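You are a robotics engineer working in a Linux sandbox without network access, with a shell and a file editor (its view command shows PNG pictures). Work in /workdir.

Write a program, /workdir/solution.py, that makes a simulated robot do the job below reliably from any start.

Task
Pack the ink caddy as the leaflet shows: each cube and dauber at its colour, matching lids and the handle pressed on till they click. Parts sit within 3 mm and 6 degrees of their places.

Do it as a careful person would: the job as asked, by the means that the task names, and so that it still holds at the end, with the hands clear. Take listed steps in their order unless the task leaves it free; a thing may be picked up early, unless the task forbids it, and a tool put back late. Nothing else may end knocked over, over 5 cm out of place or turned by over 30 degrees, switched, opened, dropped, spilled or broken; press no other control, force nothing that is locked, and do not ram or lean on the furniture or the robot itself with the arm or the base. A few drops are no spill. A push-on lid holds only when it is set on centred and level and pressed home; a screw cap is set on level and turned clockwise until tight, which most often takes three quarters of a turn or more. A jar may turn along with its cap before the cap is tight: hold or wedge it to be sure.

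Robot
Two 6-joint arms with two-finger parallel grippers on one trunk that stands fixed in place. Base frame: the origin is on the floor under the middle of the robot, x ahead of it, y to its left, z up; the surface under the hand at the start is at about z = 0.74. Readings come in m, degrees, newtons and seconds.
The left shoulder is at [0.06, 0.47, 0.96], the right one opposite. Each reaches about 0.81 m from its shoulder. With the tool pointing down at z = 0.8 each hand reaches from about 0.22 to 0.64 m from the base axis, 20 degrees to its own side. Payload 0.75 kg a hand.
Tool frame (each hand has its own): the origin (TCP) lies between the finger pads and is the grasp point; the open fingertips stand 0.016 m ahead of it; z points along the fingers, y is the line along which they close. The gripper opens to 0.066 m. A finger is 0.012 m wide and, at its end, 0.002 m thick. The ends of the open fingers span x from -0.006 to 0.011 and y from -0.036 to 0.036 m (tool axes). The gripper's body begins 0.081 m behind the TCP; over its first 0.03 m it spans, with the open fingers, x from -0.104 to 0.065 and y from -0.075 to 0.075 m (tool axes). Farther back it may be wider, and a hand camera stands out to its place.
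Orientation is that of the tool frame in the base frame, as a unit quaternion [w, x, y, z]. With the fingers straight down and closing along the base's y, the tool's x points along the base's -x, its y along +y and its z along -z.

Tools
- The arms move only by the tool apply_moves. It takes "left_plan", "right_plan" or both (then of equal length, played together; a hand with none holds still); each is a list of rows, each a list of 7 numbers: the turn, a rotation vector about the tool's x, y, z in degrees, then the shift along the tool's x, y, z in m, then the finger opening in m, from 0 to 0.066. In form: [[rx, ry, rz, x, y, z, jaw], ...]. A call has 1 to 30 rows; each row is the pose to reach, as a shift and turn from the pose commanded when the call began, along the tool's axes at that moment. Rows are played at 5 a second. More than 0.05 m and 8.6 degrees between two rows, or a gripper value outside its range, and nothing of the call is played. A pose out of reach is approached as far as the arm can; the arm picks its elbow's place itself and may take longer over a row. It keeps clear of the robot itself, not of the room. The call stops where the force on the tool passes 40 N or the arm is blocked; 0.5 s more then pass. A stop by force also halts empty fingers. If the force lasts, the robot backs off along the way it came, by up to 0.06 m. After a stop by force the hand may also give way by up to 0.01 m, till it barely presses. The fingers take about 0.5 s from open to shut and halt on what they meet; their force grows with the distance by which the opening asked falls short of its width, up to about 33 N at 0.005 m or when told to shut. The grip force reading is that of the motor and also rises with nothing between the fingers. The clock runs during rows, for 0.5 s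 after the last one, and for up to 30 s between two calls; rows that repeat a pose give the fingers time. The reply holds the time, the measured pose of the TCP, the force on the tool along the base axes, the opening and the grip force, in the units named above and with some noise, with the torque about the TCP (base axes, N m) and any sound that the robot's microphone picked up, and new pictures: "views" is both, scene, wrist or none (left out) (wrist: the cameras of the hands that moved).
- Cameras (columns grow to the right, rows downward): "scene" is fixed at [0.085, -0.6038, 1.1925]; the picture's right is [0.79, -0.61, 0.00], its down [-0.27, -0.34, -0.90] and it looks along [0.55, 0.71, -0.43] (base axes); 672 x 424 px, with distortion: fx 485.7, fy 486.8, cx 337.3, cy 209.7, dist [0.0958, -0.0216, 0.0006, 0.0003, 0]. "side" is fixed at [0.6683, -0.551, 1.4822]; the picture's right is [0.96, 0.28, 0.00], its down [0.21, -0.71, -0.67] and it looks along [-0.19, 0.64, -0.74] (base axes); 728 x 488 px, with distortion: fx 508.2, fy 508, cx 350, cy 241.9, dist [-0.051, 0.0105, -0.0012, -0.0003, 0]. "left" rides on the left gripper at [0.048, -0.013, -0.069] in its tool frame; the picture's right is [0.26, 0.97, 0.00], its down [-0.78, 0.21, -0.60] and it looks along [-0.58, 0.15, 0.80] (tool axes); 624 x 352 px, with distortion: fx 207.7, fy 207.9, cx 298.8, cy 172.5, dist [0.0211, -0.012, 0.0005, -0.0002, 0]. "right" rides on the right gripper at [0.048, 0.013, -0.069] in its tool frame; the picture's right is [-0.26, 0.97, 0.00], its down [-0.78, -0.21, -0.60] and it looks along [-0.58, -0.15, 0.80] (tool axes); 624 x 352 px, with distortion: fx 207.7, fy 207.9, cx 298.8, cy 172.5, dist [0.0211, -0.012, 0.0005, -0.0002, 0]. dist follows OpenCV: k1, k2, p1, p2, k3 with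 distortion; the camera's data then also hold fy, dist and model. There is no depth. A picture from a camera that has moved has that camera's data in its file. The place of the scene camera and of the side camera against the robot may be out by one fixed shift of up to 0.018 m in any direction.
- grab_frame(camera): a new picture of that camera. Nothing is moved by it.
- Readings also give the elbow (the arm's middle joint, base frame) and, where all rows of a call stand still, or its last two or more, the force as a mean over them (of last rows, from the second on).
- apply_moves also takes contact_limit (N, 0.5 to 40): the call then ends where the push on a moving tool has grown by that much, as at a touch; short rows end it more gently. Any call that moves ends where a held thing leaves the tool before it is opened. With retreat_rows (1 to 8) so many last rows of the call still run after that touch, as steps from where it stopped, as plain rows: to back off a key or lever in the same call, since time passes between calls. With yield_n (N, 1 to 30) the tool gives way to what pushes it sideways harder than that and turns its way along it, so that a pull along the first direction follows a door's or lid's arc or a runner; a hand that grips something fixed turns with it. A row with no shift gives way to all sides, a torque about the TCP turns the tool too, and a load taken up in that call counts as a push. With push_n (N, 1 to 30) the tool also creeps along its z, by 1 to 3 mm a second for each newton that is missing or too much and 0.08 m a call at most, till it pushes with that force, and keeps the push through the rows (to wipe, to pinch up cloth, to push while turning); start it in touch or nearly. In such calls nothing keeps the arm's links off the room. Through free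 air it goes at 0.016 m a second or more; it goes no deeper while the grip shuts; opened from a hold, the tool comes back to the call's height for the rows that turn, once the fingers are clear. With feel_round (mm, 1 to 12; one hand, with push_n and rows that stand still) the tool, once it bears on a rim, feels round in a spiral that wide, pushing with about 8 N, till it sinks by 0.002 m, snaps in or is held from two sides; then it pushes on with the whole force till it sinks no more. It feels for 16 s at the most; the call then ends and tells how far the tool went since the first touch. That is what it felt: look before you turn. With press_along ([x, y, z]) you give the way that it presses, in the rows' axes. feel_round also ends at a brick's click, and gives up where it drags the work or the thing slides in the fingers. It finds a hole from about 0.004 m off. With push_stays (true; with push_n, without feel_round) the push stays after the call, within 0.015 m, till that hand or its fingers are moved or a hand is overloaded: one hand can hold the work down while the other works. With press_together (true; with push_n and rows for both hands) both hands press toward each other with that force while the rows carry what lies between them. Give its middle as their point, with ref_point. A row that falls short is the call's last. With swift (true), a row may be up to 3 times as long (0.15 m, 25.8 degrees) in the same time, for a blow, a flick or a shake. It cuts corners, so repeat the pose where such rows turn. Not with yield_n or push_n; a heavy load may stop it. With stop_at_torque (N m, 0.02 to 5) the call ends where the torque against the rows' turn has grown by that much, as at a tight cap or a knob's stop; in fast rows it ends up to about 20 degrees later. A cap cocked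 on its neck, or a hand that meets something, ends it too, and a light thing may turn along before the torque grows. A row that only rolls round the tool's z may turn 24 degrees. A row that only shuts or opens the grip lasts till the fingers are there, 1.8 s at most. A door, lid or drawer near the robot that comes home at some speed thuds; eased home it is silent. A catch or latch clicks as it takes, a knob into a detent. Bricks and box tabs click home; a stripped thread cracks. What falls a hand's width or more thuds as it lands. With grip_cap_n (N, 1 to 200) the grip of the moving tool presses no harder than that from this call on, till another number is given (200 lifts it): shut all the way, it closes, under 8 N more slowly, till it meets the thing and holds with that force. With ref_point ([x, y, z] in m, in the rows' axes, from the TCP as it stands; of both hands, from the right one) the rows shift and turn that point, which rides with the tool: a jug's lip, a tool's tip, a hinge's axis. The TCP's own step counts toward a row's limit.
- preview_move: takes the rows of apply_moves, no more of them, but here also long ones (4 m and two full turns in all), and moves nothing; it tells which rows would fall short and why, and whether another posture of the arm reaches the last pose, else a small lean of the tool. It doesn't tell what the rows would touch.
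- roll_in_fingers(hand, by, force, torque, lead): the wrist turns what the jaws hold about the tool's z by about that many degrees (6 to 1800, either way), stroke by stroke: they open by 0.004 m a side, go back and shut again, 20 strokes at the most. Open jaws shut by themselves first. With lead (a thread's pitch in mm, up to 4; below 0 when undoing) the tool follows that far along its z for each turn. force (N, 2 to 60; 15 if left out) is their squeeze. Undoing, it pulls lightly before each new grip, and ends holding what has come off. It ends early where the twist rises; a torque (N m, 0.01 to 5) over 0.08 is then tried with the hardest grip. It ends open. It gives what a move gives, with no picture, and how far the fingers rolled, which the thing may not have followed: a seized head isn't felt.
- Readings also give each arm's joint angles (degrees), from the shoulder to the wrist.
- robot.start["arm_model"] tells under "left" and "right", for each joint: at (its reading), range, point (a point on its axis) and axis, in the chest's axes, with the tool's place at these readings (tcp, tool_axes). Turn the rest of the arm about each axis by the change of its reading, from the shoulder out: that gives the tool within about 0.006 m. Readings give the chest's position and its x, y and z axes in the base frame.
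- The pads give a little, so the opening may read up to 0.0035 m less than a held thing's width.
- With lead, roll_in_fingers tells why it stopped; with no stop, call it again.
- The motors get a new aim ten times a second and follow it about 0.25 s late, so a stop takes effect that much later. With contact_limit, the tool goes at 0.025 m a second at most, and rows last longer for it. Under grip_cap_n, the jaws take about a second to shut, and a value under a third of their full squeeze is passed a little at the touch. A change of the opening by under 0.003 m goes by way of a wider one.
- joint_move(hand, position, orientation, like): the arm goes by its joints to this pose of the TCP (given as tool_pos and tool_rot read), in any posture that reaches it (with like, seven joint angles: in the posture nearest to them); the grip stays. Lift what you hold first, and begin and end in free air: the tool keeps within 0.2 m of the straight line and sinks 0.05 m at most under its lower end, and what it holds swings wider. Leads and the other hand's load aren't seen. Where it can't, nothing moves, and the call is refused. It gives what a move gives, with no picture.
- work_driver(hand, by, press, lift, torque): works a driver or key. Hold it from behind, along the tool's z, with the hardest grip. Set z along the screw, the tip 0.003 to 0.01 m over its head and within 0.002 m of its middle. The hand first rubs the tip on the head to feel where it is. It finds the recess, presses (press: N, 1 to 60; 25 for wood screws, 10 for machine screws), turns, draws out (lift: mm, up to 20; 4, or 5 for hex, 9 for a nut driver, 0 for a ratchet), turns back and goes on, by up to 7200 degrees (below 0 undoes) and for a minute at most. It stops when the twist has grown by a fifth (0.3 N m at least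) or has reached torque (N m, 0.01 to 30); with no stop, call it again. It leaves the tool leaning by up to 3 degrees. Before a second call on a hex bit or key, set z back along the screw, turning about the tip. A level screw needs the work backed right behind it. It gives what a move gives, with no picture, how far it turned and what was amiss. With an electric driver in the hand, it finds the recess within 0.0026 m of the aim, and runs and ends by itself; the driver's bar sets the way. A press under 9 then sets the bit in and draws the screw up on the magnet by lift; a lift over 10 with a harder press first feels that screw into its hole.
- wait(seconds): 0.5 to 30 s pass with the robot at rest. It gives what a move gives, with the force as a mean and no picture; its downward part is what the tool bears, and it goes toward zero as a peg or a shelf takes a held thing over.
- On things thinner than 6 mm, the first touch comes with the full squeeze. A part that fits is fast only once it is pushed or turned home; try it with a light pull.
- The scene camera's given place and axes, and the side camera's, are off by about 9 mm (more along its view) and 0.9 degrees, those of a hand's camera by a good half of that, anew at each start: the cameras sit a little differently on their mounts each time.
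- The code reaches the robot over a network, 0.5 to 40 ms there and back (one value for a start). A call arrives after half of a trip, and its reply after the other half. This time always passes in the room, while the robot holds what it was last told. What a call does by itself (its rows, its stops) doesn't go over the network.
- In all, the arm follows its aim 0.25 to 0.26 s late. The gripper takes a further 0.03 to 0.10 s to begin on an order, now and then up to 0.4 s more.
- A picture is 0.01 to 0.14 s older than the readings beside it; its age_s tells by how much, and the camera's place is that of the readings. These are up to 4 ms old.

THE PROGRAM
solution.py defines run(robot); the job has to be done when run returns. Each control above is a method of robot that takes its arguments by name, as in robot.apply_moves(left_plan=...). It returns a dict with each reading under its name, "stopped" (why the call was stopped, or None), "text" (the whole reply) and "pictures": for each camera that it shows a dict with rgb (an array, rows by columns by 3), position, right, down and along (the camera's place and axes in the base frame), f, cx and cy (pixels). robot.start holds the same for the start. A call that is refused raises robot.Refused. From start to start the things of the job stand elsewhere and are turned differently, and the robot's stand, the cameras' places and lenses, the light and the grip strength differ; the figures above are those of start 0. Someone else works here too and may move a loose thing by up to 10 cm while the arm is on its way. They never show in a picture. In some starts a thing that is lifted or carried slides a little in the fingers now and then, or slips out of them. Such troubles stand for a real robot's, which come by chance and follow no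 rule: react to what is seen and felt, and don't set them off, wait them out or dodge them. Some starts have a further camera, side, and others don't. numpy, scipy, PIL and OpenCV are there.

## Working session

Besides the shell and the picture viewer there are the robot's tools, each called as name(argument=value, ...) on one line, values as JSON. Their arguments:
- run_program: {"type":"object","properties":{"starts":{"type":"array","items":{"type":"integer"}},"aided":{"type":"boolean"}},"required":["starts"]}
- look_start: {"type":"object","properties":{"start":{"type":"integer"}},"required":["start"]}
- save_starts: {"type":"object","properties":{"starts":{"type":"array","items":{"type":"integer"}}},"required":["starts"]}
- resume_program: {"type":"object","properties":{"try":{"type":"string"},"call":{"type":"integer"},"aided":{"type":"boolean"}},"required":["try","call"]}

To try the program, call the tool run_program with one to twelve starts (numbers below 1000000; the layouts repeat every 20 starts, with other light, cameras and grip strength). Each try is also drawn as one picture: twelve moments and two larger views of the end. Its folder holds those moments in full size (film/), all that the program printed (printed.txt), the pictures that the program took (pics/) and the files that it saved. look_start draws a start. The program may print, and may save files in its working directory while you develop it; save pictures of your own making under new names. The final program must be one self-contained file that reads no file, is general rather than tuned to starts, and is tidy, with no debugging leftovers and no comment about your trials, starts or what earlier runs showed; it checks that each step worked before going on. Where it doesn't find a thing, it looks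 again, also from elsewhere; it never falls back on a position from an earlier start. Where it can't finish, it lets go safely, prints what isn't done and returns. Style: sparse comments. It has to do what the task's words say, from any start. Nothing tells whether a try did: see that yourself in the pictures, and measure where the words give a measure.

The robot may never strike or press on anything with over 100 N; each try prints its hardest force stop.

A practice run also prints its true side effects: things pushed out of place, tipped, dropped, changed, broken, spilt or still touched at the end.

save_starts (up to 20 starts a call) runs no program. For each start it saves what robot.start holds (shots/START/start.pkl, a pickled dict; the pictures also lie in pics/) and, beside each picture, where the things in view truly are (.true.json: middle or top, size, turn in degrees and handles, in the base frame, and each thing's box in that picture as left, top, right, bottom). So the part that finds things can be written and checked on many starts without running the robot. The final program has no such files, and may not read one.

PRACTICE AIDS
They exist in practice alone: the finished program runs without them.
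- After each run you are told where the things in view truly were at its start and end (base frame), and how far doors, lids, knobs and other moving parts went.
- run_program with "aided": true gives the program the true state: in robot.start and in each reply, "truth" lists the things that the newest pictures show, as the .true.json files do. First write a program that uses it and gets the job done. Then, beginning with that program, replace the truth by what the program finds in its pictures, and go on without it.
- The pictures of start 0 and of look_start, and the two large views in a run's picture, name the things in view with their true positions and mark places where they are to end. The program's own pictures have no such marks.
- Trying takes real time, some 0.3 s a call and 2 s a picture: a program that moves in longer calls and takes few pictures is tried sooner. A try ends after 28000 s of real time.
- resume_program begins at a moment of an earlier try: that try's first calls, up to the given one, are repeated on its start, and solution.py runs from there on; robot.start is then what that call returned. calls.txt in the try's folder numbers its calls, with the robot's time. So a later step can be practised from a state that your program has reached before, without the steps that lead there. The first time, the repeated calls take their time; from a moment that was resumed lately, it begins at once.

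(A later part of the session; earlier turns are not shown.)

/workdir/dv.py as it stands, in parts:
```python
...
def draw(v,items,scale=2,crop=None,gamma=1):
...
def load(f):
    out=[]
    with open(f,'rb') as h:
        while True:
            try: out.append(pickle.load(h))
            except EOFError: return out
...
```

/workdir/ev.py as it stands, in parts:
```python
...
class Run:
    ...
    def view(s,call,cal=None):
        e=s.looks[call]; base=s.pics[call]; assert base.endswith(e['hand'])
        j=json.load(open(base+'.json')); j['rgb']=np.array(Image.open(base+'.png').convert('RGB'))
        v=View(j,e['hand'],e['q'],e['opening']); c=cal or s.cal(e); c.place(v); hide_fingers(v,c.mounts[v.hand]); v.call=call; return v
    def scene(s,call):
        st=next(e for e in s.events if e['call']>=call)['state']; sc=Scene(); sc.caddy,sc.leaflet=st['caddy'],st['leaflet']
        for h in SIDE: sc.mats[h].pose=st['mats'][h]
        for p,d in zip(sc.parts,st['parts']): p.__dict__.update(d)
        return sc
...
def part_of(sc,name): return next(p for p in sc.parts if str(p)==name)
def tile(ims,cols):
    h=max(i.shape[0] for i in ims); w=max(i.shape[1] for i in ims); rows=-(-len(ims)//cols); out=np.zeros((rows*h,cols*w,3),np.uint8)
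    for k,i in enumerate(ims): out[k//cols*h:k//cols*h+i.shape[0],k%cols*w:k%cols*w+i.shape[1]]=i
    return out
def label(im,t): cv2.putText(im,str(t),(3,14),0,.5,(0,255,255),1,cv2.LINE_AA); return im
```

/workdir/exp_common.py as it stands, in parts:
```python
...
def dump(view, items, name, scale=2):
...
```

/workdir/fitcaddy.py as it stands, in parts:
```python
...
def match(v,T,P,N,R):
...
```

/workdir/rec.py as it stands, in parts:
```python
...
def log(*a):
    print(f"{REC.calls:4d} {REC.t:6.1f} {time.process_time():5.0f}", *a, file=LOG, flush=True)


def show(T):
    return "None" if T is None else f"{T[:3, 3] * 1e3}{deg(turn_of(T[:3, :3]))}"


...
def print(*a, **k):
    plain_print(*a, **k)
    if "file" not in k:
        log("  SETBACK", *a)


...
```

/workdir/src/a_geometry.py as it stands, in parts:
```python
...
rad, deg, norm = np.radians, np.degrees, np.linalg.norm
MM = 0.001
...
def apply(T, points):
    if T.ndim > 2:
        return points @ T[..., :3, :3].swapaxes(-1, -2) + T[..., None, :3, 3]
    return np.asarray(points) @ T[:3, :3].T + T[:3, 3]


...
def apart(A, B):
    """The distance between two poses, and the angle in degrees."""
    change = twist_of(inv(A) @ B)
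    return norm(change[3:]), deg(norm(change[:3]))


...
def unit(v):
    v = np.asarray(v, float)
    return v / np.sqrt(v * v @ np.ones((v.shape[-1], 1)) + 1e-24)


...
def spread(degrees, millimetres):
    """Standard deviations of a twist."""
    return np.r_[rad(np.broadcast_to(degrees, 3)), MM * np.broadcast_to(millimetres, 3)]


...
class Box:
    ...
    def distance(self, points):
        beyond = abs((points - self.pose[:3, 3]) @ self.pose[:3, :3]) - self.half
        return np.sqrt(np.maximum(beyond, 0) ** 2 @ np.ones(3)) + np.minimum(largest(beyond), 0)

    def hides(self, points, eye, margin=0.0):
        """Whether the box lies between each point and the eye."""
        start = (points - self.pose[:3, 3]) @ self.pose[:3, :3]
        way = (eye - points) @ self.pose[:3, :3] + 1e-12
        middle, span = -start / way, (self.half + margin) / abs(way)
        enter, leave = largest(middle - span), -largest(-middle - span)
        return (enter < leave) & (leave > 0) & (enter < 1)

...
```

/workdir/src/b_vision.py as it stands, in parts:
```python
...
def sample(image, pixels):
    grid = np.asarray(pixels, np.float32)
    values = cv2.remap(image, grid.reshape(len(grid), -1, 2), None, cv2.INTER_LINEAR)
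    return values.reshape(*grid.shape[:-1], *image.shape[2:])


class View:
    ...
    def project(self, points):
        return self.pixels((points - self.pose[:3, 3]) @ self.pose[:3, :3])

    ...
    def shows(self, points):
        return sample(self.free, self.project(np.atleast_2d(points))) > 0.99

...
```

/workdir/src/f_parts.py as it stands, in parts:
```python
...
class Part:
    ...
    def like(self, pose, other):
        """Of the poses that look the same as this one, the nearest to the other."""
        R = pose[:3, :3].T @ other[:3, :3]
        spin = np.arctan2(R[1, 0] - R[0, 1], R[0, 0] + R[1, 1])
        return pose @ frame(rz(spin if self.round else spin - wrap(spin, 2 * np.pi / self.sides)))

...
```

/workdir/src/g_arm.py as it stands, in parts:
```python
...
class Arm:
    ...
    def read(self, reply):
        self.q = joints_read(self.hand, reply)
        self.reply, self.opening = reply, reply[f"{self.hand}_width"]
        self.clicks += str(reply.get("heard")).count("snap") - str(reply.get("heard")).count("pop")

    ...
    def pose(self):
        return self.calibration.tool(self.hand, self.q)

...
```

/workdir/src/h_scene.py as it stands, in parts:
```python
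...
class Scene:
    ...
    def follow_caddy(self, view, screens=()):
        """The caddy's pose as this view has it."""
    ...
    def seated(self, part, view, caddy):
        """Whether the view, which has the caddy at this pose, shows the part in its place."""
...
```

View /workdir/v/a.png

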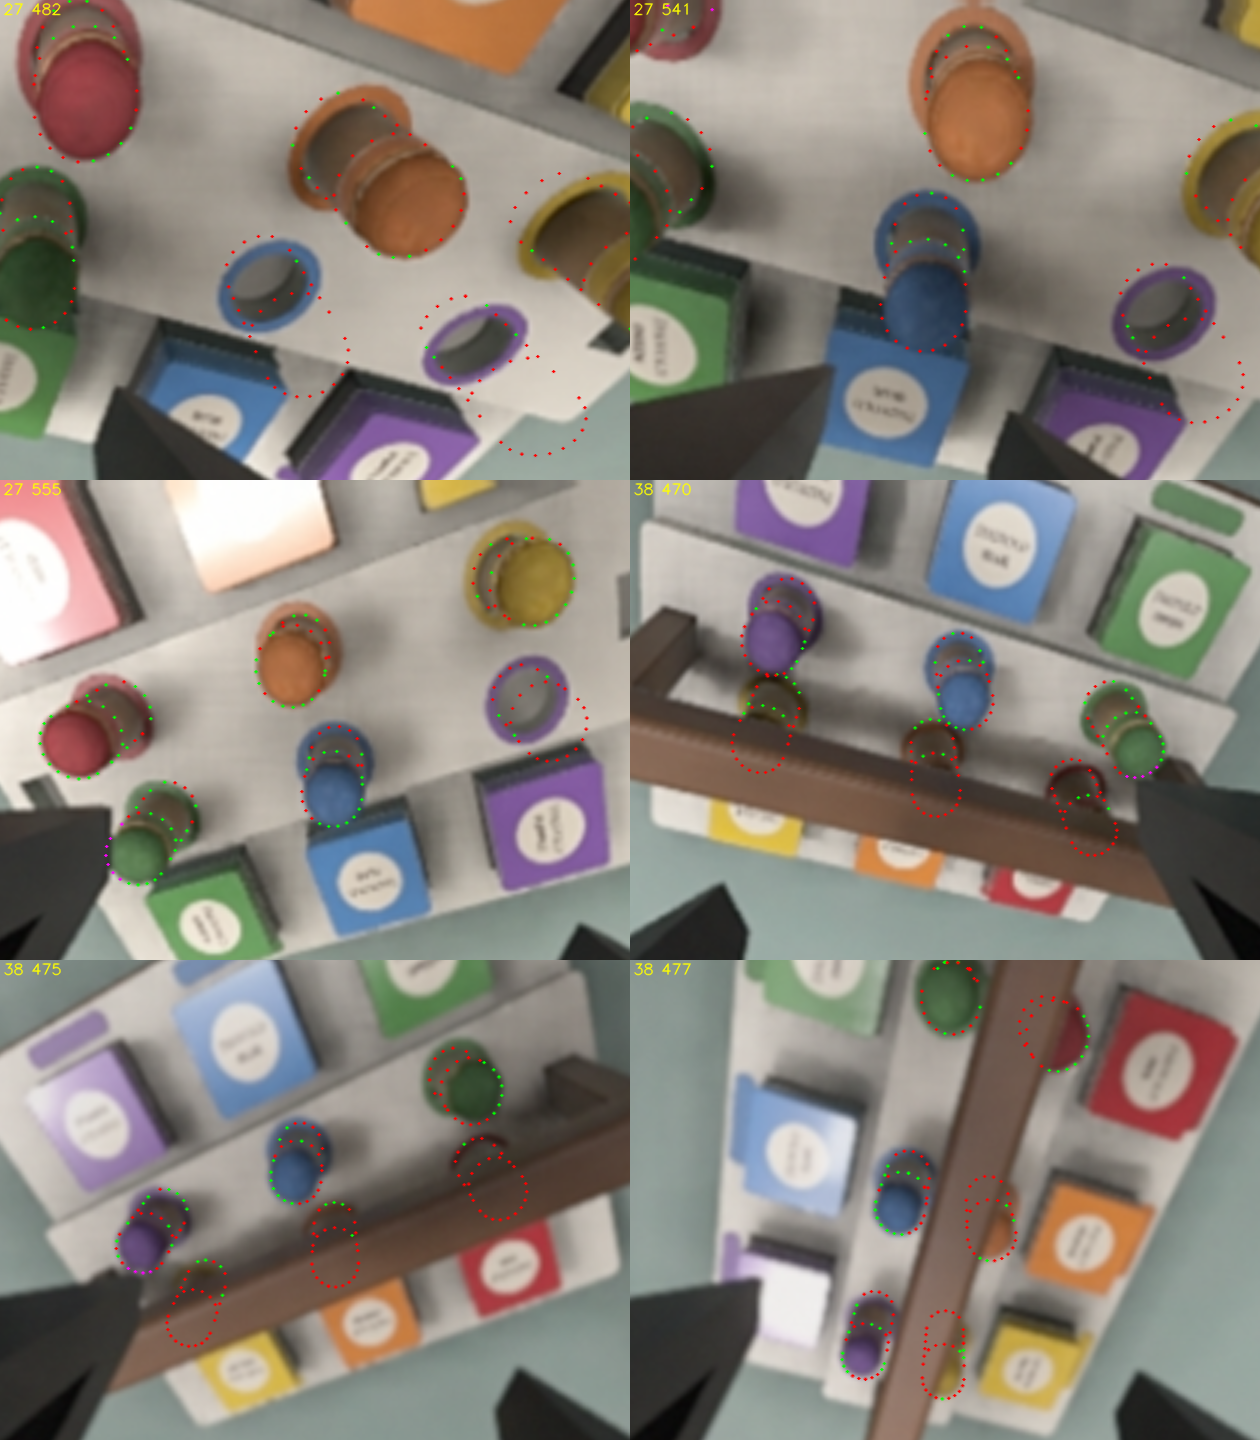

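```bash
cd /workdir; cat > y5.py <<'E'
from ev import *
# benchmark items for seated(): (folder, call, part name, label)
items=[]
for folder in sys.argv[1:]:
    r=Run(folder); log=open(r.folder+'/log.txt').read().split('\n')
    import re
    first={}; done={}
    for l in log:
        m=re.match(r'\s*(\d+).*? move (.*?) (left|right) pitch.*PACK',l)
        if m: first.setdefault(m.group(2),int(m.group(1)))
        m=re.match(r'\s*(\d+).*? seatfit (\w+ \w+|handle) ',l)
        if m: done.setdefault(m.group(2),int(m.group(1)))
    for c,e in sorted(r.looks.items()):
        if e['by'] not in('transfer','behold') or c<62: continue
        sc=r.scene(c)
        v=r.view(c)
        if not v.shows(sc.caddy[:3,3]+.03*Z)[0] or norm((v.pose-sc.caddy)[:2,3])>.16: continue
        try: caddy=sc.follow_caddy(v)
        except Setback: print(folder,c,'caddy lost'); continue
        for k,p in enumerate(sc.parts):
            n=str(p); lab=1 if c>=done.get(n,1e9) else 0 if c<=first.get(n,1e9) else None
            if k<6 and c>first.get(str(sc.parts[k+6]),1e9): lab=None
            if folder.endswith('22') and n=='green dauber' and lab: lab=0
            if lab is not None: items.append((folder,c,n,lab,caddy,e['by']=='transfer' and c==done.get(n)))
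pickle.dump(items,open('bench/seated.pkl','wb')); print(len(items))
E
time OMP_NUM_THREADS=1 python y5.py 024_start{20,21,22,23,27,35,38}
```

```text
3086
real	1m20.299s
user	1m1.759s
sys	0m3.881s
```

```bash
cd /workdir; for s in 20 21 22 23 27 35; do echo "== $s"; grep -B7 "SETBACK.*\(firmly\|doesn't go\|caddy is not\|get round\)" runs/024_start$s/log.txt | grep -v "settled\|update\|advance" | cut -c1-130 | awk '!/orange dauber, the fingers/' | head -${N:-22}; done
```

```text
== 20
 231  464.6   111     work [0.4 0.4 1. ][ 0.3 -0.2  0.1] [-1.5, -3.8, 5.6]
 232  466.2   111    HEARD snap STOP None
 232  466.2   111     work [0.4 0.6 0.3][-0.  -0.1  0.3] [-1.7, -3.6, 18.6]
 233  467.4   111    HEARD pop STOP None
 236  470.2   111     fit follow_caddy 0.89 26 [0.6 0.4 0.7][-0.2  0.3 -0.2]
 236  470.2   111     seatfit yellow lid 0.93 [0.7 0.1 1.3][ 0.5 -0.4  0.2]
 236  470.2   111   SETBACK yellow lid, it isn't firmly in its place
== 21
 104  247.2    95     work miss [ 0.4 -0.2  0.6] [-6.7, 6.2, 1.2]
 105  248.4    95     gripped 0.0321
 108  255.8    95     held 0.82 [0.1 0.2 0.3][ 0.4 -0.1  0.1]
 113  262.2    95     work [0.8 0.4 2.6][ 4.9 -4.9  0.1] [2.2, -5.1, 3.3]
 114  265.4    95     work [-2.1 -1.8  0.2][-0.3  0.2 -0.1] [-4.2, 7.2, 14.3]
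 118  269.2    96     seatfit yellow cube 0.79 [-0.1 -1.4  2.2][-2.7  0.8  1.2]
 118  269.2    96   SETBACK yellow cube, it isn't firmly in its place
--
 307  595.0   117 inspect
 309  599.6   118   doubts []
 309  599.6   121   move red dauber left pitch 52.5 open 29 from [611.3 463.8 749.7] tilt 90 lean -38 to [340. 300. 740.] tilt 0 l
 314  618.2   122     close 0.58 [-0.4 -0.1  0.8][-1.1  0.  -0. ] err [ 2.5 -2.6  0.2] tilt 90/90
 316  621.3   123     work miss [1.3 1.2 3.8] [-6.2, 0.3, 8.7]
 316  621.3   123   SETBACK red dauber, the fingers don't get round it
--
 358  698.8   133     work miss [ 0.7 -0.2  0.9] [1.9, 0.0, 1.4]
 359  699.9   133     gripped 0.0146
 362  708.2   134     held 0.56 [-0.3  0.2 -0.3][ 0.4  3.3 -0.1]
 366  713.4   134     work [-0.4 -0.4  6. ][ 0.1  0.1 -0.3] [1.2, -2.0, 2.4]
 367  715.2   134     work [-1.4 -0.3 -1.2][-0.1  0.1 -0.2] [2.0, -2.1, 3.6]
 371  719.2   134     seatfit orange dauber 0.37 [ 0.3 -0.5 -0. ][ 1.  -0.8  0. ]
 371  719.2   134   SETBACK orange dauber, it isn't firmly in its place
== 22
 248  501.4   106     fit follow_caddy 0.22 14 [-0.1  0.3 -0.6][0.1 0.4 0.2]
 248  501.4   106     fit follow_caddy 0.31 15 [ 1.6 -0.4 -3.4][ 0.1  0.3 -0. ]
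 248  501.4   106     fit follow_caddy 0.16 6 [-0.1  0.3 -0.4][-0.2 -0.1 -0.1]
 248  501.4   106     fit follow_caddy 0.31 6 [ 0.4 -0.8 -0.7][-0.1  0.1 -0.1]
 248  501.4   106     fit follow_caddy 0.23 4 [2.2 1.6 0.9][-0.1 -0.  -0.1]
 248  501.4   106     fit follow_caddy 0.00 0 [0. 0. 0.][0. 0. 0.]
 248  501.4   106     fit follow_caddy 0.17 5 [-0.9  0.7 -1.2][-0.3  0.   0.2]
 248  501.4   106   SETBACK yellow lid, the caddy is not where it was
--
 347  686.8   120     seatfit red dauber 0.56 [ 0.1  0.4 -1.1][ 0.4 -0.6  0. ]
 347  686.8   120     packed red dauber err [2.8 1.5 0. ] tilt 0/0
 347  686.8   124   move orange dauber left pitch 105.0 open 29 from [585.4 180.8 748.3] tilt 90 lean 15 to [340.  324.  747.8] ti
 351  697.3   125     close 0.69 [ 0.2 -0.   0.3][0.1 0.1 0. ] err [1.3 5.  0.4] tilt 90/90
 353  700.2   125     work miss [ 1.4 -2.2  3.8] [-11.5, 5.0, 3.8]
 355  703.2   130   move orange dauber left pitch 105.0 open 29 from [585.3 181.  748.4] tilt 90 lean 15 to [340.  324.  747.8] ti
 359  711.6   130     close 0.68 [-0.3  0.1  0.2][-0.4  0.   0. ] err [1.5 5.1 0.9] tilt 90/90
 361  714.5   130     work miss [ 0.2 -1.5  3.6] [-2.8, -0.6, 4.5]
 363  717.5   134   move orange dauber left pitch 105.0 open 29 from [585.5 181.1 748.9] tilt 90 lean 15 to [340.  324.  747.8] ti
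 367  725.4   135     close 0.63 [-0.4  0.2 -0.3][0.1 0.  0. ] err [1.5 5.8 1.4] tilt 90/90
 369  728.0   135     work miss [ 0.9 -1.4  3.5] [-9.3, 5.5, 2.9]
 371  731.1   139   move orange dauber left pitch 105.0 open 29 from [585.5 181.8 749.4] tilt 90 lean 15 to [340.  324.  747.8] ti
 375  739.0   140     close 0.67 [-0.6 -0.  -0.2][0.2 0.  0. ] err [1.1 5.3 0.9] tilt 90/90
== 23
 320  589.6   109     work [ 0.  -0.3  1.2][-0.1  0.  -0.1] [-3.6, -10.4, 7.3]
 321  591.1   109     work [ 0.1 -0.2  0.7][ 0.   0.1 -0.4] [1.7, 0.8, 18.5]
 325  595.9   109     held 0.87 [-0.3 -0.1  0.4][-0. -0. -0.]
 328  600.2   109     work [0.4 0.4 0.9][ 0.3  0.  -0. ] [-0.8, -2.1, 10.4]
 329  601.8   109     work [0.1 0.6 0.5][0.5 0.  0.1] [1.1, 5.7, 19.7]
 331  604.6   109   SETBACK purple lid, it doesn't go in
--
 527  951.9   144     gripped 0.0148
 534  969.1   145     held 0.57 [-0.7 -0.  -1.8][-0.  -0.2  0.1]
 537  972.9   145     work [-0.7 -1.2  6.7][-0.2  0.2 -0. ] [1.9, 4.6, 3.2]
 538  976.0   145    HEARD snap STOP None
 538  976.0   145     work [0.1 0.3 0.3][ 0.2 -0.2  0. ] [-1.1, -0.2, 19.0]
 542  980.2   145     seatfit handle 0.76 [ 0.9  2.5 -1.8][ 6.2  0.9 -1.7]
 542  980.2   145   SETBACK handle, it isn't firmly in its place
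== 27
 318  617.4   119     fit follow_caddy 0.30 9 [0.9 0.8 1.6][-0.2 -0.1  0.2]
 318  617.4   119     fit follow_caddy 0.00 0 [0. 0. 0.][0. 0. 0.]
 318  617.4   119     fit follow_caddy 0.00 0 [ 0.7 -0.1 -0.2][0.  0.1 0.1]
 318  617.4   119     fit follow_caddy 0.22 6 [-0.3  0.9  0.8][-0.5 -0.1  0.1]
 318  617.4   119     fit follow_caddy 0.27 10 [-0.6 -0.4 -3. ][ 0.6 -1.1  0.2]
 318  617.4   119     fit follow_caddy 0.30 17 [-0.2  3.   0.1][0.5 1.3 0.4]
 318  617.4   119     fit follow_caddy 0.23 16 [-1.  -0.2  0.2][0.7 0.9 0.8]
 318  617.4   119   SETBACK purple lid, the caddy is not where it was
--
 471  933.3   160     work miss [ 0.2 -0.1 -0.4] [0.7, -1.1, 3.1]
 472  934.9   160     gripped 0.0148
 475  942.5   161     held 0.51 [-0.4 -0.3 -0.5][ 0.8  0.8 -0.1]
 477  945.8   161     work [-0.4 -0.2  7.7][ 0.1  0.  -0.3] [-0.3, 0.1, 2.8]
 478  947.6   161     work [-0.9 -0.1 -0.1][-0. -0. -0.] [-0.3, 0.8, 8.2]
 482  951.6   161     seatfit green dauber 0.30 [0.2 0.2 0.3][ 0.1  0.5 -0. ]
 482  951.6   161   SETBACK green dauber, it isn't firmly in its place
--
 528 1054.7   169     work miss [-1.6  2.1 -2.3] [-4.3, -0.3, 1.1]
 529 1055.8   169     gripped 0.0146
 533 1065.7   170     held 0.60 [ 0.3 -0.2 -0.5][ 0.  -0.8  0. ]
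 536 1070.0   170     work [ 0.7 -0.3  6.9][-0.2 -0.1 -0.1] [1.3, -2.1, 2.4]
 537 1071.8   170     work [0.1 0.1 0.8][-0.1 -0.1  0.3] [-1.0, -1.0, 7.1]
== 35
 317  608.3   106     work miss [-0.5 -1.8 -0.6] [1.0, 0.7, 3.2]
 318  609.4   106     gripped 0.0143
 322  618.6   106     held 0.51 [-0.5 -0.2  0.4][ 0.1  0.9 -0. ]
 326  623.8   106     work [-0.5  0.2  8.1][-0.1  0.1  0.1] [0.0, -1.6, 4.6]
 327  625.6   106     work [-0.1  0.4 -0.4][-0.  -0.1  0.1] [0.4, -2.6, 4.4]
 331  629.6   107     seatfit red dauber 0.38 [ 0.2 -0.1 -0.3][ 0.2  0.1 -0. ]
 331  629.6   107   SETBACK red dauber, it isn't firmly in its place
--
 489  928.6   131     held 0.66 [ 1.1  0.3 -1. ][-0.4 -0.4 -0.1]
 494  934.6   131     work [-1.9  0.8  4.8][0.2 0.4 0.1] [-0.4, 0.1, 2.2]
 495  937.9   131    HEARD snap STOP None
 495  937.9   131     work [-1.4 -0.  -1.5][ 0.2  0.2 -0. ] [7.8, 10.2, 26.6]
 499  943.0   131     fit follow_caddy 0.74 73 [2.7 1.2 1.1][ 0.1  0.3 -0.2]
 499  943.0   131     seatfit handle 0.77 [-1.4  2.2 -3.3][ 8.9 -0.8  2.2]
 499  943.0   131   SETBACK handle, it isn't firmly in its place
```

```bash
cd /workdir; sed -n '/advance purple lid 1/,/advance red dauber/p' runs/024_start23/log.txt | cut -c1-150; echo; sed -n '/advance yellow lid 1/,/advance green lid/p' runs/024_start22/log.txt | cut -c1-150 | awk '/follow_caddy/{n++; if(n>3) next} {print}'; sed -n '/advance purple lid 1/,/advance red dauber/p' runs/024_start27/log.txt | cut -c1-150 | awk '/follow_caddy/{n++; if(n>3) next} {print}'
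```

```text
 269  516.4   106 advance purple lid 1 caddy [330.3  17.5]
 269  516.4   106   move purple lid right pitch 15.0 open 46 from [ 527.4 -219.7  754.7] tilt 0 lean 15 PACK lean 15
 271  521.7   106     update  [-0.3 -0.3  0.2][-0.  -0.   0.4]  []
 273  523.6   106     close 0.78 [ 0.3  0.6 -0.1][0.  0.  0.1] 
 275  526.4   106     work miss [ 2.2  1.  -1.5] [-2.3, -1.4, 1.8]
 276  527.5   106     gripped 0.0326
 279  535.5   107     held 0.86 [-1.1 -0.  -0.8][-1.1 -0.4  1.1]
 282  538.9   107     settled [0.  0.2 2.1]
 283  541.1   107     work [1.3 0.3 1.4][ 0.1 -0.  -0.3] [-4.9, -10.1, 7.8]
 284  542.7   107     work [1.  0.3 0.7][ 0.2  0.  -0.2] [0.4, 0.9, 18.4]
 288  547.7   107     held 0.88 [-0.   0.  -0.1][-0.6 -0.4  0.2]
 292  552.0   107     settled [-0.3 -1.5 -1.7]
 293  553.8   107     work [ 0.  -0.   0.4][0.1 0.  0.2] [-3.1, -7.7, 10.1]
 294  555.4   107     work [-0.3  0.2 -0.1][ 0.2  0.1 -0.1] [4.6, 5.9, 21.0]
 298  560.6   108     held 0.88 [0.1 0.1 0. ][-0.5  0.7  0.3]
 301  564.0   108     settled [-0.1  0.5  1.8]
 302  566.2   108     work [-0.2  0.3  0.9][ 0.1  0.2 -0. ] [-6.5, -16.0, 10.2]
 303  567.7   108     work [-0.5  0.4  0.5][ 0.1  0.4 -0.3] [2.6, 1.3, 19.1]
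 307  572.8   108     held 0.89 [ 0.2  0.1 -0.2][-0.1  0.3 -0.1]
 309  575.3   108     settled [-0.5 -0.  -1.9]
 310  577.0   108     work [ 1.9 -0.6  1.8][-0.3 -0.2 -0.1] [0.1, -0.9, 4.3]
 311  578.6   108     work [ 1.3 -0.3  1. ][-0.3 -0.1 -0.2] [0.6, 2.4, 16.4]
 315  583.4   109     held 0.89 [ 0.1  0.1 -0.1][-0.1 -0.1 -0. ]
 319  587.8   109     settled [-0.8 -1.9 -2. ]
 320  589.6   109     work [ 0.  -0.3  1.2][-0.1  0.  -0.1] [-3.6, -10.4, 7.3]
 321  591.1   109     work [ 0.1 -0.2  0.7][ 0.   0.1 -0.4] [1.7, 0.8, 18.5]
 325  595.9   109     held 0.87 [-0.3 -0.1  0.4][-0. -0. -0.]
 327  598.5   109     settled [-0.1 -0.3 -1.4]
 328  600.2   109     work [0.4 0.4 0.9][ 0.3  0.  -0. ] [-0.8, -2.1, 10.4]
 329  601.8   109     work [0.1 0.6 0.5][0.5 0.  0.1] [1.1, 5.7, 19.7]
 331  604.6   109   SETBACK purple lid, it doesn't go in
 335  616.3   112     held 0.96 [ 0.3  0.1 -0.4][-0.2 -0.3  0.2]
 337  619.4   112     work miss [-0.4  1.   2.8] [-7.9, -4.6, 16.1]
 340  623.4   112 advance purple lid 2 caddy [330.2  17.7]
 340  623.4   112   move purple lid right pitch 15.0 open 46 from [ 340.  -300.   745.3] tilt 0 lean 15 PACK lean 15
 342  625.5   112     update  [1.6 0.1 0.8][-0.  -0.  -0.2]  []
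 344  627.2   112     close 0.95 [ 0.   0.4 -0.2][-0.  0. -0.] 
 346  630.0   112     work miss [ 0.7 -1.1 -0. ] [-2.9, -2.2, 3.2]
 347  631.1   112     gripped 0.032
 350  639.3   113     held 0.88 [ 0.3 -0.1 -0.3][-0.2 -0.3 -0.4]
 352  641.8   113     settled [ 0.2 -0.  -0.6]
 353  643.8   113     work [ 0.5 -0.4  0.8][ 0.  -0.1 -0.1] [0.8, -0.8, 10.8]
 354  645.3   113    HEARD snap STOP None
 354  645.3   113     work [-0.4 -0.3 -0.6][-0.  -0.  -0.2] [4.1, 5.3, 20.3]
 358  649.3   113     seatfit purple lid 0.96 [ 0.1 -0.7  0.3][ 0.5 -0.1 -0.6]
 358  649.3   113     packed purple lid 
 358  649.3   113 inspect
 360  653.1   114   doubts []
 360  653.1   114 advance red dauber 1 caddy [330.6  17.5]

 230  474.3   104 advance yellow lid 1 caddy [329.   11.2]
 230  474.3   104   move yellow lid right pitch 30.0 open 46 from [ 564.2 -122.4  756.3] tilt 0 lean 30 PACK lean 30
 232  478.3   104     update  [-1.   0.1  0.5][-0.1 -0.  -0.2] err [4.4 4.  2.8] tilt 0/0 []
 234  480.1   105     close 0.87 [ 0.  -0.6  0.1][-0.1  0.  -0.2] err [4.8 3.6 2.9] tilt 0/0
 236  482.9   105     work miss [ 0.   0.4 -0. ] [-5.4, -4.1, 3.5]
 237  484.0   105     gripped 0.0322
 240  490.8   105     held 0.92 [-0.3 -0.1  0.5][ 0.3  0.1 -0.5]
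 242  493.1   105     settled [ 0.1 -0.6 -0.6]
 243  495.0   105     work [0.9 0.3 0.7][ 0.  -0.4 -0.1] [-3.2, -7.1, 5.9]
 244  496.6   105    HEARD snap STOP None
 244  496.6   105     work [ 1.1  0.1 -0.6][ 0.1 -0.4 -0.1] [0.8, 0.3, 17.8]
 248  501.4   105     fit follow_caddy 0.98 18 [-0.2 -1.3  0.2][-0.1 -0.1  0. ]
 248  501.4   105     fit follow_caddy 0.43 12 [-2.2 -1.7  0.2][0.1 0.  0.3]
 248  501.4   105     fit follow_caddy 0.32 17 [-0.7  0.4  3.2][0.6 0.8 0. ]
 248  501.4   106   SETBACK yellow lid, the caddy is not where it was
 252  508.5   106     fit sight_caddy 0.82 133 [-0.6 -0.9 -0.4][ 0.  -0.4  0.1]
 254  512.2   106     fit sight_caddy 0.91 136 [-0.7  0.1 -0.4][-0.  -0.2  0. ]
 257  524.4   107     fit sight_caddy 0.78 127 [0.5 0.4 1.1][ 0.2 -0.2  0. ]
 259  528.1   107     fit sight_caddy 0.77 108 [ 0.1 -0.7  0.9][ 0.1 -0.3 -0. ]
 259  528.1   110   solve 27 rms [0.3 0.4 0.1 0.8 0.9 0.9] max [0.6 1.  0.2 2.5 3.2 2.2]
 259  528.1   110   caddy [329.   11.6 740. ][  0.    0.  -82.8] {'name': 'weighted ink caddy', 'centre': [0.326, 0.009, 0.756], 'size': [0.2, 0.164, 
 259  528.1   110 advance yellow lid 2 caddy [329.   11.6]
 264  546.9   112   found yellow lid [387.1 -36.9 774.6] err [4.1 3.1 0.6] tilt 1/0
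 264  546.9   112   press yellow lid
 267  552.3   112     settled [0.2 0.3 0.1]
 268  555.1   112     work miss [-0.2 -0.9  1.9] [1.8, 1.4, 27.7]
 272  562.5   112     seatfit yellow lid 0.73 [-0.4  0.8  0.1][ 2.1  0.5 -0.3]
 272  562.5   112     packed yellow lid err [ 3.8  2.4 -0.3] tilt 0/0
 272  562.5   112 advance green lid 1 caddy [329.2  11.6]
 285  554.8   113 advance purple lid 1 caddy [330.2  43.1]
 285  554.8   116   move purple lid right pitch 22.5 open 46 from [ 543.5 -212.9  755.5] tilt 0 lean 23 to [500.   0. 740.] tilt 0 lean 23
 287  561.9   116     update  [ 0.1 -0.1 -0.3][-0.  -0.  -0.2]  []
 289  563.7   116     close 0.74 [-0.2  0.2 -0.2][-0.   0.   0.4] 
 291  566.6   116     work miss [ 0.1 -0.5  0.4] [0.7, 1.8, 2.3]
 292  567.8   116     gripped 0.0324
 295  574.5   117     held 0.96 [-0.6  0.  -1.5][-0.3  0.2  0.3]
 297  577.9   117     work miss [0.2 0.7 1.9] [-7.3, -9.4, 7.2]
 300  582.0   117 advance purple lid 2 caddy [330.2  43.1]
 300  582.0   117   move purple lid left pitch 22.5 open 46 from [500.    0.  745.3] tilt 0 lean 23 PACK lean 23
 303  594.9   117     update  [0.3 0.5 1.3][-0.  -0.1 -0.3]  []
 305  596.7   117     close 0.95 [-0.3 -0.3 -0.2][-0.  -0.  -0.3] 
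 307  599.6   117     work miss [ 1.1 -0.8  1.5] [-7.2, 7.3, 2.0]
 308  600.8   117     gripped 0.0321
 311  607.9   118     fit follow_caddy 0.32 12 [0.4 0.9 2.4][-0.5 -0.  -0.8]
 311  607.9   118     fit follow_caddy 0.18 10 [-0.6 -1.2  1. ][ 0.  -0.3  0.7]
 311  607.9   118     fit follow_caddy 0.17 8 [-0.  -1.5 -0.1][ 0.5 -0.6  0.4]
 311  607.9   118     held 0.87 [ 0.  -0.  -0.1][-0. -0.  0.]
 312  609.7   118     settled [ 0.   0.3 -0.4]
 313  611.7   118     work [0.2 0.7 0.1][-0.2 -0.1  0.2] [-0.1, -1.7, 8.6]
 314  613.3   118    HEARD snap STOP None
 314  613.3   118     work [-0.1  0.8 -0.9][-0.1 -0.1  0.1] [0.0, -1.8, 16.5]
 318  617.4   119   SETBACK purple lid, the caddy is not where it was
 322  624.6   119     fit sight_caddy 0.91 139 [0.6 1.2 1.5][-0.1  0.1 -0.5]
 324  628.4   119     fit sight_caddy 0.89 144 [0.5 0.1 1.6][-0.3  0.2 -0. ]
 327  640.9   120     fit sight_caddy 0.88 150 [ 1.1 -0.2  1.6][0.3 0.1 0.2]
 329  644.8   120     fit sight_caddy 0.91 154 [-0.6 -0.2  1.7][ 0.1  0.  -0.1]
 329  644.8   124   solve 32 rms [0.3 0.4 0.3 0.9 1.4 1.2] max [1.1 1.3 0.8 2.8 5.  3.4]
 329  644.8   124   caddy [329.9  41.9 740. ][ 0.   0.  86.1] {'name': 'weighted ink caddy', 'centre': [0.327, 0.04, 0.756], 'size': [0.2, 0.164, 0.03
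 329  644.8   124 advance purple lid 3 caddy [329.9  41.9]
 334  664.7   125   found purple lid [384.6  94.5 773.5] 
 334  664.7   125   press purple lid
 340  673.2   126     settled [ 0.6 -1.3  2.2]
 341  676.2   126     work miss [-0.1  0.2  1.3] [1.6, -3.4, 24.8]
 345  681.7   126     seatfit purple lid 0.82 [ 0.7 -0.4  0.6][-1.9 -1.1  0.7]
 345  681.7   126     packed purple lid 
 345  681.7   126 inspect
 347  684.3   127   doubts []
 347  684.3   127 advance red dauber 1 caddy [330.   41.3]
```

```bash
cd /workdir; sed -n '/yellow lid, it isn/,/advance green lid/p' runs/024_start20/log.txt | cut -c1-130; cat > y7.py <<'E'
from ev import *
items=pickle.load(open('bench/seated.pkl','rb')); out=[]; last=None; R={}
for folder,c,n,lab,caddy,fresh in items:
    if (folder,c)!=last:
        r=R.get(folder) or R.setdefault(folder,Run(folder)); v=r.view(c); sc=r.scene(c); last=(folder,c)
        labs={m:l for f,k,m,l,*_ in items if (f,k)==last}
        for p in sc.parts:
            if labs.get(str(p))==1: p.pose,p.lost=caddy@p.place,False
        sc.caddy=caddy
    p=part_of(sc,n); goal=caddy@p.place; eye=v.pose[:3,3]
    screens=sc.screens(p,goal)
    fit=p.fit([v],goal,goal,spread(2.5,2),screens); d,a=apart(goal,p.like(fit.pose,goal))
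    f=[]
    for shade,spots in p.skin.items():
        pts=apply(goal,spots[:,:3]); facing=np.maximum((unit(eye-pts)*(spots[:,3:]@goal[:3,:3].T)).sum(1)-.15,0)
        vis=v.shows(pts)
        for b in screens: vis&=~b.hides(pts,eye,-1*MM if b.distance(pts).min()<0 else MM)
        val=sample(v.shade(shade or p.shade),v.project(pts)); w=facing*vis
        f+=[w.sum()/(facing.sum()+1e-6),(w*val).sum()/(w.sum()+1e-6)]
    f+=[0,0]
    out.append((folder[-2:],c,n,lab,fresh,fit.share,fit.count,d*1e3,a,*f[:4]))
pickle.dump(out,open('bench/seatf.pkl','wb'))
E
time OMP_NUM_THREADS=1 python y7.py; cat > y8.py <<'E'
import pickle,numpy as np
np.set_printoptions(precision=2,suppress=True,linewidth=170)
out=pickle.load(open('bench/seatf.pkl','rb'))
for kind in('cube','lid','dauber','handle'):
    for lab in(1,0):
        A=np.array([o[5:] for o in out if o[2].endswith(kind) and o[3]==lab and o[9]>.7])
        print(kind,lab,len(A))
        for q in ((1,5,25,50) if lab else (50,95,99,100)): 
            row=np.percentile(A,q,0)
            if lab: row[2:4]=np.percentile(A[:,2:4],100-q,0)
            print('   ',q,'share,count,d,a',row[:4],'col',row[5],'second',row[7])
E
python y8.py
```

```text
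 236  470.2   111   SETBACK yellow lid, it isn't firmly in its place
 238  473.6   111 advance yellow lid 2 caddy [326.6  28.6]
 242  481.2   112   found yellow lid [383.5 -25.7 775.5] err [4.5 0.3 0.5] tilt 0/0
 242  481.2   112   press yellow lid
 246  487.6   113     settled [ 0.  -0.5 -0.2]
 247  490.1   113    HEARD snap STOP None
 247  490.1   113     work miss [0.6 1.  2.2] [0.0, -0.7, 22.2]
 251  496.6   113     seatfit yellow lid 0.65 [-0.1  0.7  0. ][ 0.9  0.1 -0.5]
 251  496.6   113     packed yellow lid err [ 4.2  0.3 -0.3] tilt 0/0
 251  496.6   113 advance green lid 1 caddy [328.2  27.5]
cube 1 119
    1 share,count,d,a [ 0.65 18.14  1.89  2.57] col 0.8953767956485524 second 0.0
    5 share,count,d,a [ 0.69 21.02  1.51  2.2 ] col 0.9376073010512991 second 0.0
    25 share,count,d,a [ 0.77 25.32  1.12  1.34] col 0.9772117067252705 second 0.9183586935789481
    50 share,count,d,a [ 0.85 29.37  0.89  1.  ] col 0.9969737787024738 second 0.9999937308872112
cube 0 58
    50 share,count,d,a [0.21 8.78 0.84 0.32] col 0.0 second 0.3242469596504737
    95 share,count,d,a [ 0.57 19.04  4.42  1.59] col 0.1719779329716549 second 0.9999978576042008
    99 share,count,d,a [ 0.65 21.21  4.98  1.89] col 0.26761409548248277 second 0.999999229996889
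    100 share,count,d,a [ 0.69 22.03  5.01  2.09] col 0.26846483418348527 second 0.9999993586369148
lid 1 681
    1 share,count,d,a [ 0.51 21.45  1.32  1.33] col 0.26176632142441364 second 0.5833899374890277
    5 share,count,d,a [ 0.58 24.69  1.08  1.12] col 0.4543958521168559 second 0.880542143885344
    25 share,count,d,a [ 0.71 30.    0.78  0.75] col 0.9682917667880029 second 0.9769071829629857
    50 share,count,d,a [ 0.81 33.72  0.64  0.56] col 0.9996629500788157 second 0.9999997773533303
lid 0 174
    50 share,count,d,a [0.15 6.81 1.95 0.5 ] col 0.5835105193784607 second 0.0
    95 share,count,d,a [ 0.35 17.94  3.71  1.02] col 0.8694773735717675 second 0.4948795012373404
    99 share,count,d,a [ 0.46 20.04  4.63  1.81] col 0.9164967453318704 second 0.7477308685239952
    100 share,count,d,a [ 0.47 20.24  5.08  3.13] col 0.9495861114605638 second 0.8693566914388604
dauber 1 473
    1 share,count,d,a [0.3  4.98 1.26 1.32] col 0.6933627450164483 second 0.0
    5 share,count,d,a [0.38 7.99 1.05 1.02] col 0.7442446814477065 second 0.0
    25 share,count,d,a [ 0.5  10.14  0.73  0.7 ] col 0.8562861694023682 second 0.0
    50 share,count,d,a [ 0.6  12.78  0.54  0.47] col 0.9248477341027143 second 0.5222732535086216
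dauber 0 470
    50 share,count,d,a [0.   0.   0.63 0.57] col 0.05040860197089268 second 0.0
    95 share,count,d,a [0.36 7.36 2.25 2.23] col 0.4263104199270846 second 0.46222088019780627
    99 share,count,d,a [0.41 8.8  2.77 2.78] col 0.8146377752578938 second 0.9999990111781919
    100 share,count,d,a [ 0.44 10.41  3.14  3.27] col 0.8831808372024631 second 0.9999992229754822
handle 1 45
    1 share,count,d,a [ 0.53 33.81  2.45  1.59] col 0.7195623224411801 second 0.0
    5 share,count,d,a [ 0.56 34.18  2.09  1.53] col 0.7915642709816096 second 0.0
    25 share,count,d,a [ 0.61 37.98  1.43  0.95] col 0.8895054316973965 second 0.0
    50 share,count,d,a [ 0.65 44.45  1.19  0.62] col 0.9148614964893149 second 0.0
handle 0 107
    50 share,count,d,a [ 0.18 12.89  0.47  0.96] col 0.01072882387733977 second 0.0
    95 share,count,d,a [ 0.32 25.77  0.92  1.89] col 0.253946201025371 second 0.0
    99 share,count,d,a [ 0.34 32.82  1.16  2.38] col 0.32673151728359534 second 0.0
    100 share,count,d,a [ 0.35 33.31  1.26  3.06] col 0.3592871787110674 second 0.0
real	2m38.633s
user	2m26.980s
sys	0m4.716s
```

```bash
cd /workdir; cat > y8.py <<'E'
import pickle,numpy as np
np.set_printoptions(precision=2,suppress=True,linewidth=170)
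out=pickle.load(open('bench/seatf.pkl','rb'))
def sc(o): return o[5]*o[10]
for kind in('cube','lid','dauber','handle'):
    for vis in (.4,.7):
        P=sorted([o for o in out if o[2].endswith(kind) and o[3]==1 and o[9]>vis],key=sc); N=sorted([o for o in out if o[2].endswith(kind) and o[3]==0 and o[9]>vis],key=sc)[::-1]
        print(kind,vis,len(P),np.percentile([sc(o) for o in P],(0,1,3,5,10,25)),'neg',np.array([sc(o) for o in N[:8]]))
    if kind in('lid','dauber'):
        for o in N[:5]+P[:5]: print('     ',o[:5],np.array(o[5:]))
E
python y8.py
```

```text
cube 0.4 124 [0.6  0.64 0.65 0.66 0.71 0.77] neg [0.09 0.09 0.04 0.04 0.   0.   0.   0.  ]
cube 0.7 119 [0.6  0.64 0.65 0.66 0.71 0.76] neg [0.09 0.09 0.04 0.04 0.   0.   0.   0.  ]
lid 0.4 875 [0.   0.08 0.21 0.25 0.4  0.66] neg [0.43 0.36 0.34 0.33 0.33 0.33 0.31 0.3 ]
lid 0.7 681 [0.1  0.17 0.24 0.27 0.4  0.66] neg [0.43 0.36 0.34 0.33 0.33 0.33 0.31 0.3 ]
      ('22', 190, 'orange lid', 0, False) [ 0.47 20.04  2.83  0.69  1.    0.91  1.    0.  ]
      ('20', 175, 'yellow lid', 0, False) [ 0.47 19.74  4.7   0.51  1.    0.76  1.    0.  ]
      ('27', 178, 'orange lid', 0, False) [ 0.45 14.16  4.61  1.05  0.83  0.76  1.    0.  ]
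      ('22', 190, 'yellow lid', 0, False) [ 0.45 19.09  4.31  0.61  1.    0.74  1.    0.  ]
      ('35', 176, 'orange lid', 0, False) [ 0.37 19.51  1.88  0.52  1.    0.88  1.    0.  ]
      ('22', 482, 'blue lid', 1, False) [ 0.56 26.94  0.87  0.49  1.    0.18  1.    1.  ]
      ('35', 335, 'purple lid', 1, False) [ 0.43 21.46  0.95  1.01  1.    0.24  1.    1.  ]
      ('22', 531, 'blue lid', 1, False) [ 0.59 28.65  0.84  0.59  1.    0.22  1.    1.  ]
      ('22', 425, 'blue lid', 1, False) [ 0.58 29.08  0.83  0.48  1.    0.23  1.    1.  ]
      ('22', 724, 'blue lid', 1, False) [ 0.6  29.79  0.78  0.72  1.    0.24  1.    1.  ]
dauber 0.4 489 [0.   0.27 0.29 0.33 0.38 0.46] neg [0.29 0.29 0.25 0.24 0.24 0.24 0.23 0.22]
dauber 0.7 473 [0.   0.27 0.29 0.34 0.38 0.45] neg [0.29 0.29 0.25 0.24 0.24 0.24 0.23 0.22]
      ('23', 214, 'blue dauber', 0, False) [0.36 9.08 1.81 1.24 1.   0.81 0.52 0.  ]
      ('23', 153, 'orange dauber', 0, False) [0.39 8.82 0.36 0.34 1.   0.74 0.52 0.3 ]
      ('21', 227, 'blue dauber', 0, False) [0.3  7.21 0.59 0.33 1.   0.82 0.52 0.  ]
      ('27', 214, 'blue dauber', 0, False) [0.3  7.04 1.61 1.08 1.   0.81 0.52 0.  ]
      ('35', 156, 'orange dauber', 0, False) [0.31 6.81 0.86 0.71 1.   0.77 0.52 0.32]
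      ('23', 561, 'purple dauber', 1, False) [0.   0.   1.22 1.36 1.   1.   0.   0.  ]
      ('35', 518, 'green dauber', 1, False) [0.25 4.27 0.53 0.58 1.   1.   0.   0.  ]
      ('21', 506, 'purple dauber', 1, False) [0.26 4.16 0.49 0.51 1.   1.   0.   0.  ]
      ('22', 582, 'red dauber', 1, False) [0.35 8.08 0.06 0.27 1.   0.74 0.52 0.17]
      ('22', 533, 'red dauber', 1, False) [0.36 8.46 0.18 0.59 1.   0.75 0.52 0.33]
handle 0.4 51 [0.42 0.44 0.46 0.47 0.49 0.55] neg [0.1  0.07 0.07 0.06 0.06 0.05 0.05 0.05]
handle 0.7 45 [0.42 0.44 0.46 0.47 0.49 0.55] neg [0.1  0.07 0.06 0.05 0.05 0.05 0.05 0.04]
```

```bash
cd /workdir; cat > y9.py <<'E'
from ev import *
r=Run('024_start20'); P=np.array([.763,.341,.764]); ims=[]
for c,e in sorted(r.looks.items()):
    if e['by']!='behold' or c>420: continue
    v=r.view(c)
    if v.shows(P)[0] and norm(v.pose[:3,3]-P)<.3 and len(ims)<2:
        im=draw(v,[],1); x,y=v.project(np.array([P]))[0]; cv2.circle(im,(int(x),int(y)),22,(0,255,255)); ims.append(label(im,c))
print(show(r.scene(400).leaflet))
r=Run('024_start22')
for c in (351,669): ims.append(label(draw(r.view(c),[],1),c))
r=Run('024_start21')
for c in (314,): ims.append(label(draw(r.view(c),[],1),c))
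cv2.imwrite('v/a.png',tile(ims,2))
E
OMP_NUM_THREADS=1 python y9.py; sed -n '/advance red dauber 1/,/advance orange dauber/p' runs/024_start21/log.txt | cut -c1-150 | head -18; cat src/d_hand.py
```

```text
[664. 104. 740.] [ 0.   0.  -1.5]
 309  599.6   118 advance red dauber 1 caddy [335.   16.2]
 309  599.6   121   move red dauber left pitch 52.5 open 29 from [611.3 463.8 749.7] tilt 90 lean -38 to [340. 300. 740.] tilt 0 lean 53
 312  616.0   122     update  [ 1.9  2.3 -1.1][ 2.  -0.1 -0. ] err [ 2.9 -3.4 -0.2] tilt 90/90 []
 314  618.2   122     close 0.58 [-0.4 -0.1  0.8][-1.1  0.  -0. ] err [ 2.5 -2.6  0.2] tilt 90/90
 316  621.3   123     work miss [1.3 1.2 3.8] [-6.2, 0.3, 8.7]
 316  621.3   123   SETBACK red dauber, the fingers don't get round it
 318  624.4   123 advance red dauber 2 caddy [335.   16.2]
 318  624.4   126   move red dauber left pitch 52.5 open 29 from [609.5 463.4 748.2] tilt 90 lean -38 to [340. 300. 740.] tilt 0 lean 53
 320  630.4   127     update  [-0.6 -0.1 -1.3][ 0.2  0.  -0. ] err [ 2.8 -3.9  0.8] tilt 90/90 []
 322  632.7   127     close 0.55 [-1.5 -0.4  0.9][-0.8  0.1  0. ] err [ 2.9 -3.1  2.3] tilt 90/90
 324  635.8   127     work miss [1.1 1.2 1.9] [-9.1, -1.5, 5.7]
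 325  636.9   127     gripped 0.0149
 329  648.9   128     held 0.79 [ 1.2  0.5 -1.1][ 0.2  1.2 -0.2]
 331  652.0   128     work miss [ 0.5 -0.9  0.1] [-3.7, 7.2, 10.1]
 334  656.0   128 advance red dauber 3 caddy [335.   16.2]
 334  656.0   129   move red dauber left pitch 7.5 open 29 from [340. 300. 764.] tilt 0 lean 7 PACK lean 7
 337  665.0   130     update  [-0.  -2.1 -0.3][ 0.  -0.1  0. ] err [ 2.9 -2.8 -0.3] tilt 0/0 []
 339  666.9   130     close 0.57 [ 0.9  0.5 -0.4][-0.1 -0.1  0. ] err [ 3.9 -2.7 -0.7] tilt 0/0
# ---------------------------------------------------------------- the gripper

OPEN = 0.066
TIP = np.array([3.5, 0, 16]) * MM
WEDGE = np.array([[-1.5, 0, 16], [8.5, 0, 16], [8.5, 1.8, 16], [-1.5, 1.8, 16], [-27, 7.2, -55], [19, 7, -50],
                  [19.5, 26.5, -39], [-27, 25, -55]]) * MM
KNUCKLE = np.array([[22.5 + 7.6 * np.cos(a), y, -52.3 + 7.6 * np.sin(a)]
                    for a in rad(range(0, 360, 20)) for y in (6.8, 24.5)]) * MM
ROOT = np.array([[x, y, z] for x, z in ((23, -50), (23, -76), (-25, -58), (-10, -76)) for y in (6.8, 24.5)]) * MM


def on_finger(points, side, opening):
    return (np.asarray(points) + Y * opening / 2) * [1, side, 1]


def shell(low, high, step):
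    """Points on the sides and the front of a box, given in millimetres."""
    ticks = [np.linspace(a, b, int((b - a) / by) + 2) for a, b, by in zip(low, high, (step, step, 40))]
    points = np.stack(np.meshgrid(*ticks), -1).reshape(-1, 3)
    return points[((points == low) | (points == high))[:, :2].any(1) | (points[:, 2] == high[2])] * MM


RIBS = np.r_[WEDGE[:4], [WEDGE[2:4].mean(0)]], np.r_[WEDGE[4:], [WEDGE[6:].mean(0)]]
FINGER = np.vstack([*(RIBS[0] + share * (RIBS[1] - RIBS[0]) for share in np.linspace(0, 1, 9) ** 1.4), KNUCKLE[::5], ROOT])
# the finger rail, the bracket, the camera and the wrist, each with a margin
BODY = np.vstack([shell((-30, -79, -105), (30, 79, -72), 16), shell((-108, -31, -115), (-40, 31, -77), 16),
                  shell((38, -30, -90), (70, 30, -56), 16), shell((-36, -36, -235), (36, 36, -125), 40)])


def gripper(opening):
    return np.vstack([on_finger(FINGER, 1, opening), on_finger(FINGER, -1, opening), BODY])


def upward(tool):
    """The steepest way out between the fingers."""
    return unit(Z - tool[..., 2:3, 1] * tool[..., :3, 1])


def finger_edges(opening):
    rows = []
    for side in (1, -1):
        far, near, outer, far_root, near_root = on_finger(np.r_[WEDGE[:3], [[-0.0234, 0.00615, -0.045],
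                                                                           [0.01664, 0.0203, -0.025]]], side, opening)
        rows += [line_edge(far, far_root, [1, side, 0], DARK, 24), line_edge(outer, near_root, [-1, -side, 0], DARK, 14),
                 line_edge(far + MM * X, near - MM * X, -Z, DARK, 3)]
    return np.vstack(rows)


def paint(view, points, margin):
    """Takes the outline of points, given in the camera's frame, out of the usable picture."""
    corners = np.clip(view.pixels(points), -5000, 5000)
    hull = cv2.convexHull(corners.round().astype(np.int32))
    cv2.fillConvexPoly(view.free, hull, 0)
    cv2.polylines(view.free, [hull], True, 0, 2 * margin + 1)


def hide_fingers(view, mount):
    for side in (1, -1):
        for piece, margin in ((WEDGE, 2), (KNUCKLE, 4), (ROOT, 6)):
            paint(view, apply(inv(mount), on_finger(piece, side, view.opening)), margin)


def fit_fingers(view, hand):
    """The tool's pose in the camera's frame, from the outline of the empty fingers."""
    edges, nominal = finger_edges(view.opening), inv(nominal_mount(hand))
    view.pose = np.eye(4)
    best = Fit(nominal)
    for step in sorted(itertools.product((0, -8 * MM, 8 * MM), repeat=3), key=norm):
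        fit = fit_pose([view], lambda eye: edges, nominal @ shift(*step), spread(0.6, 5), (16, 12, 8, 5, 3, 2, 2), prior=nominal)
        best = max(best, fit, key=lambda f: f.share)
        if best.share > 0.88:
            break
    return best
```

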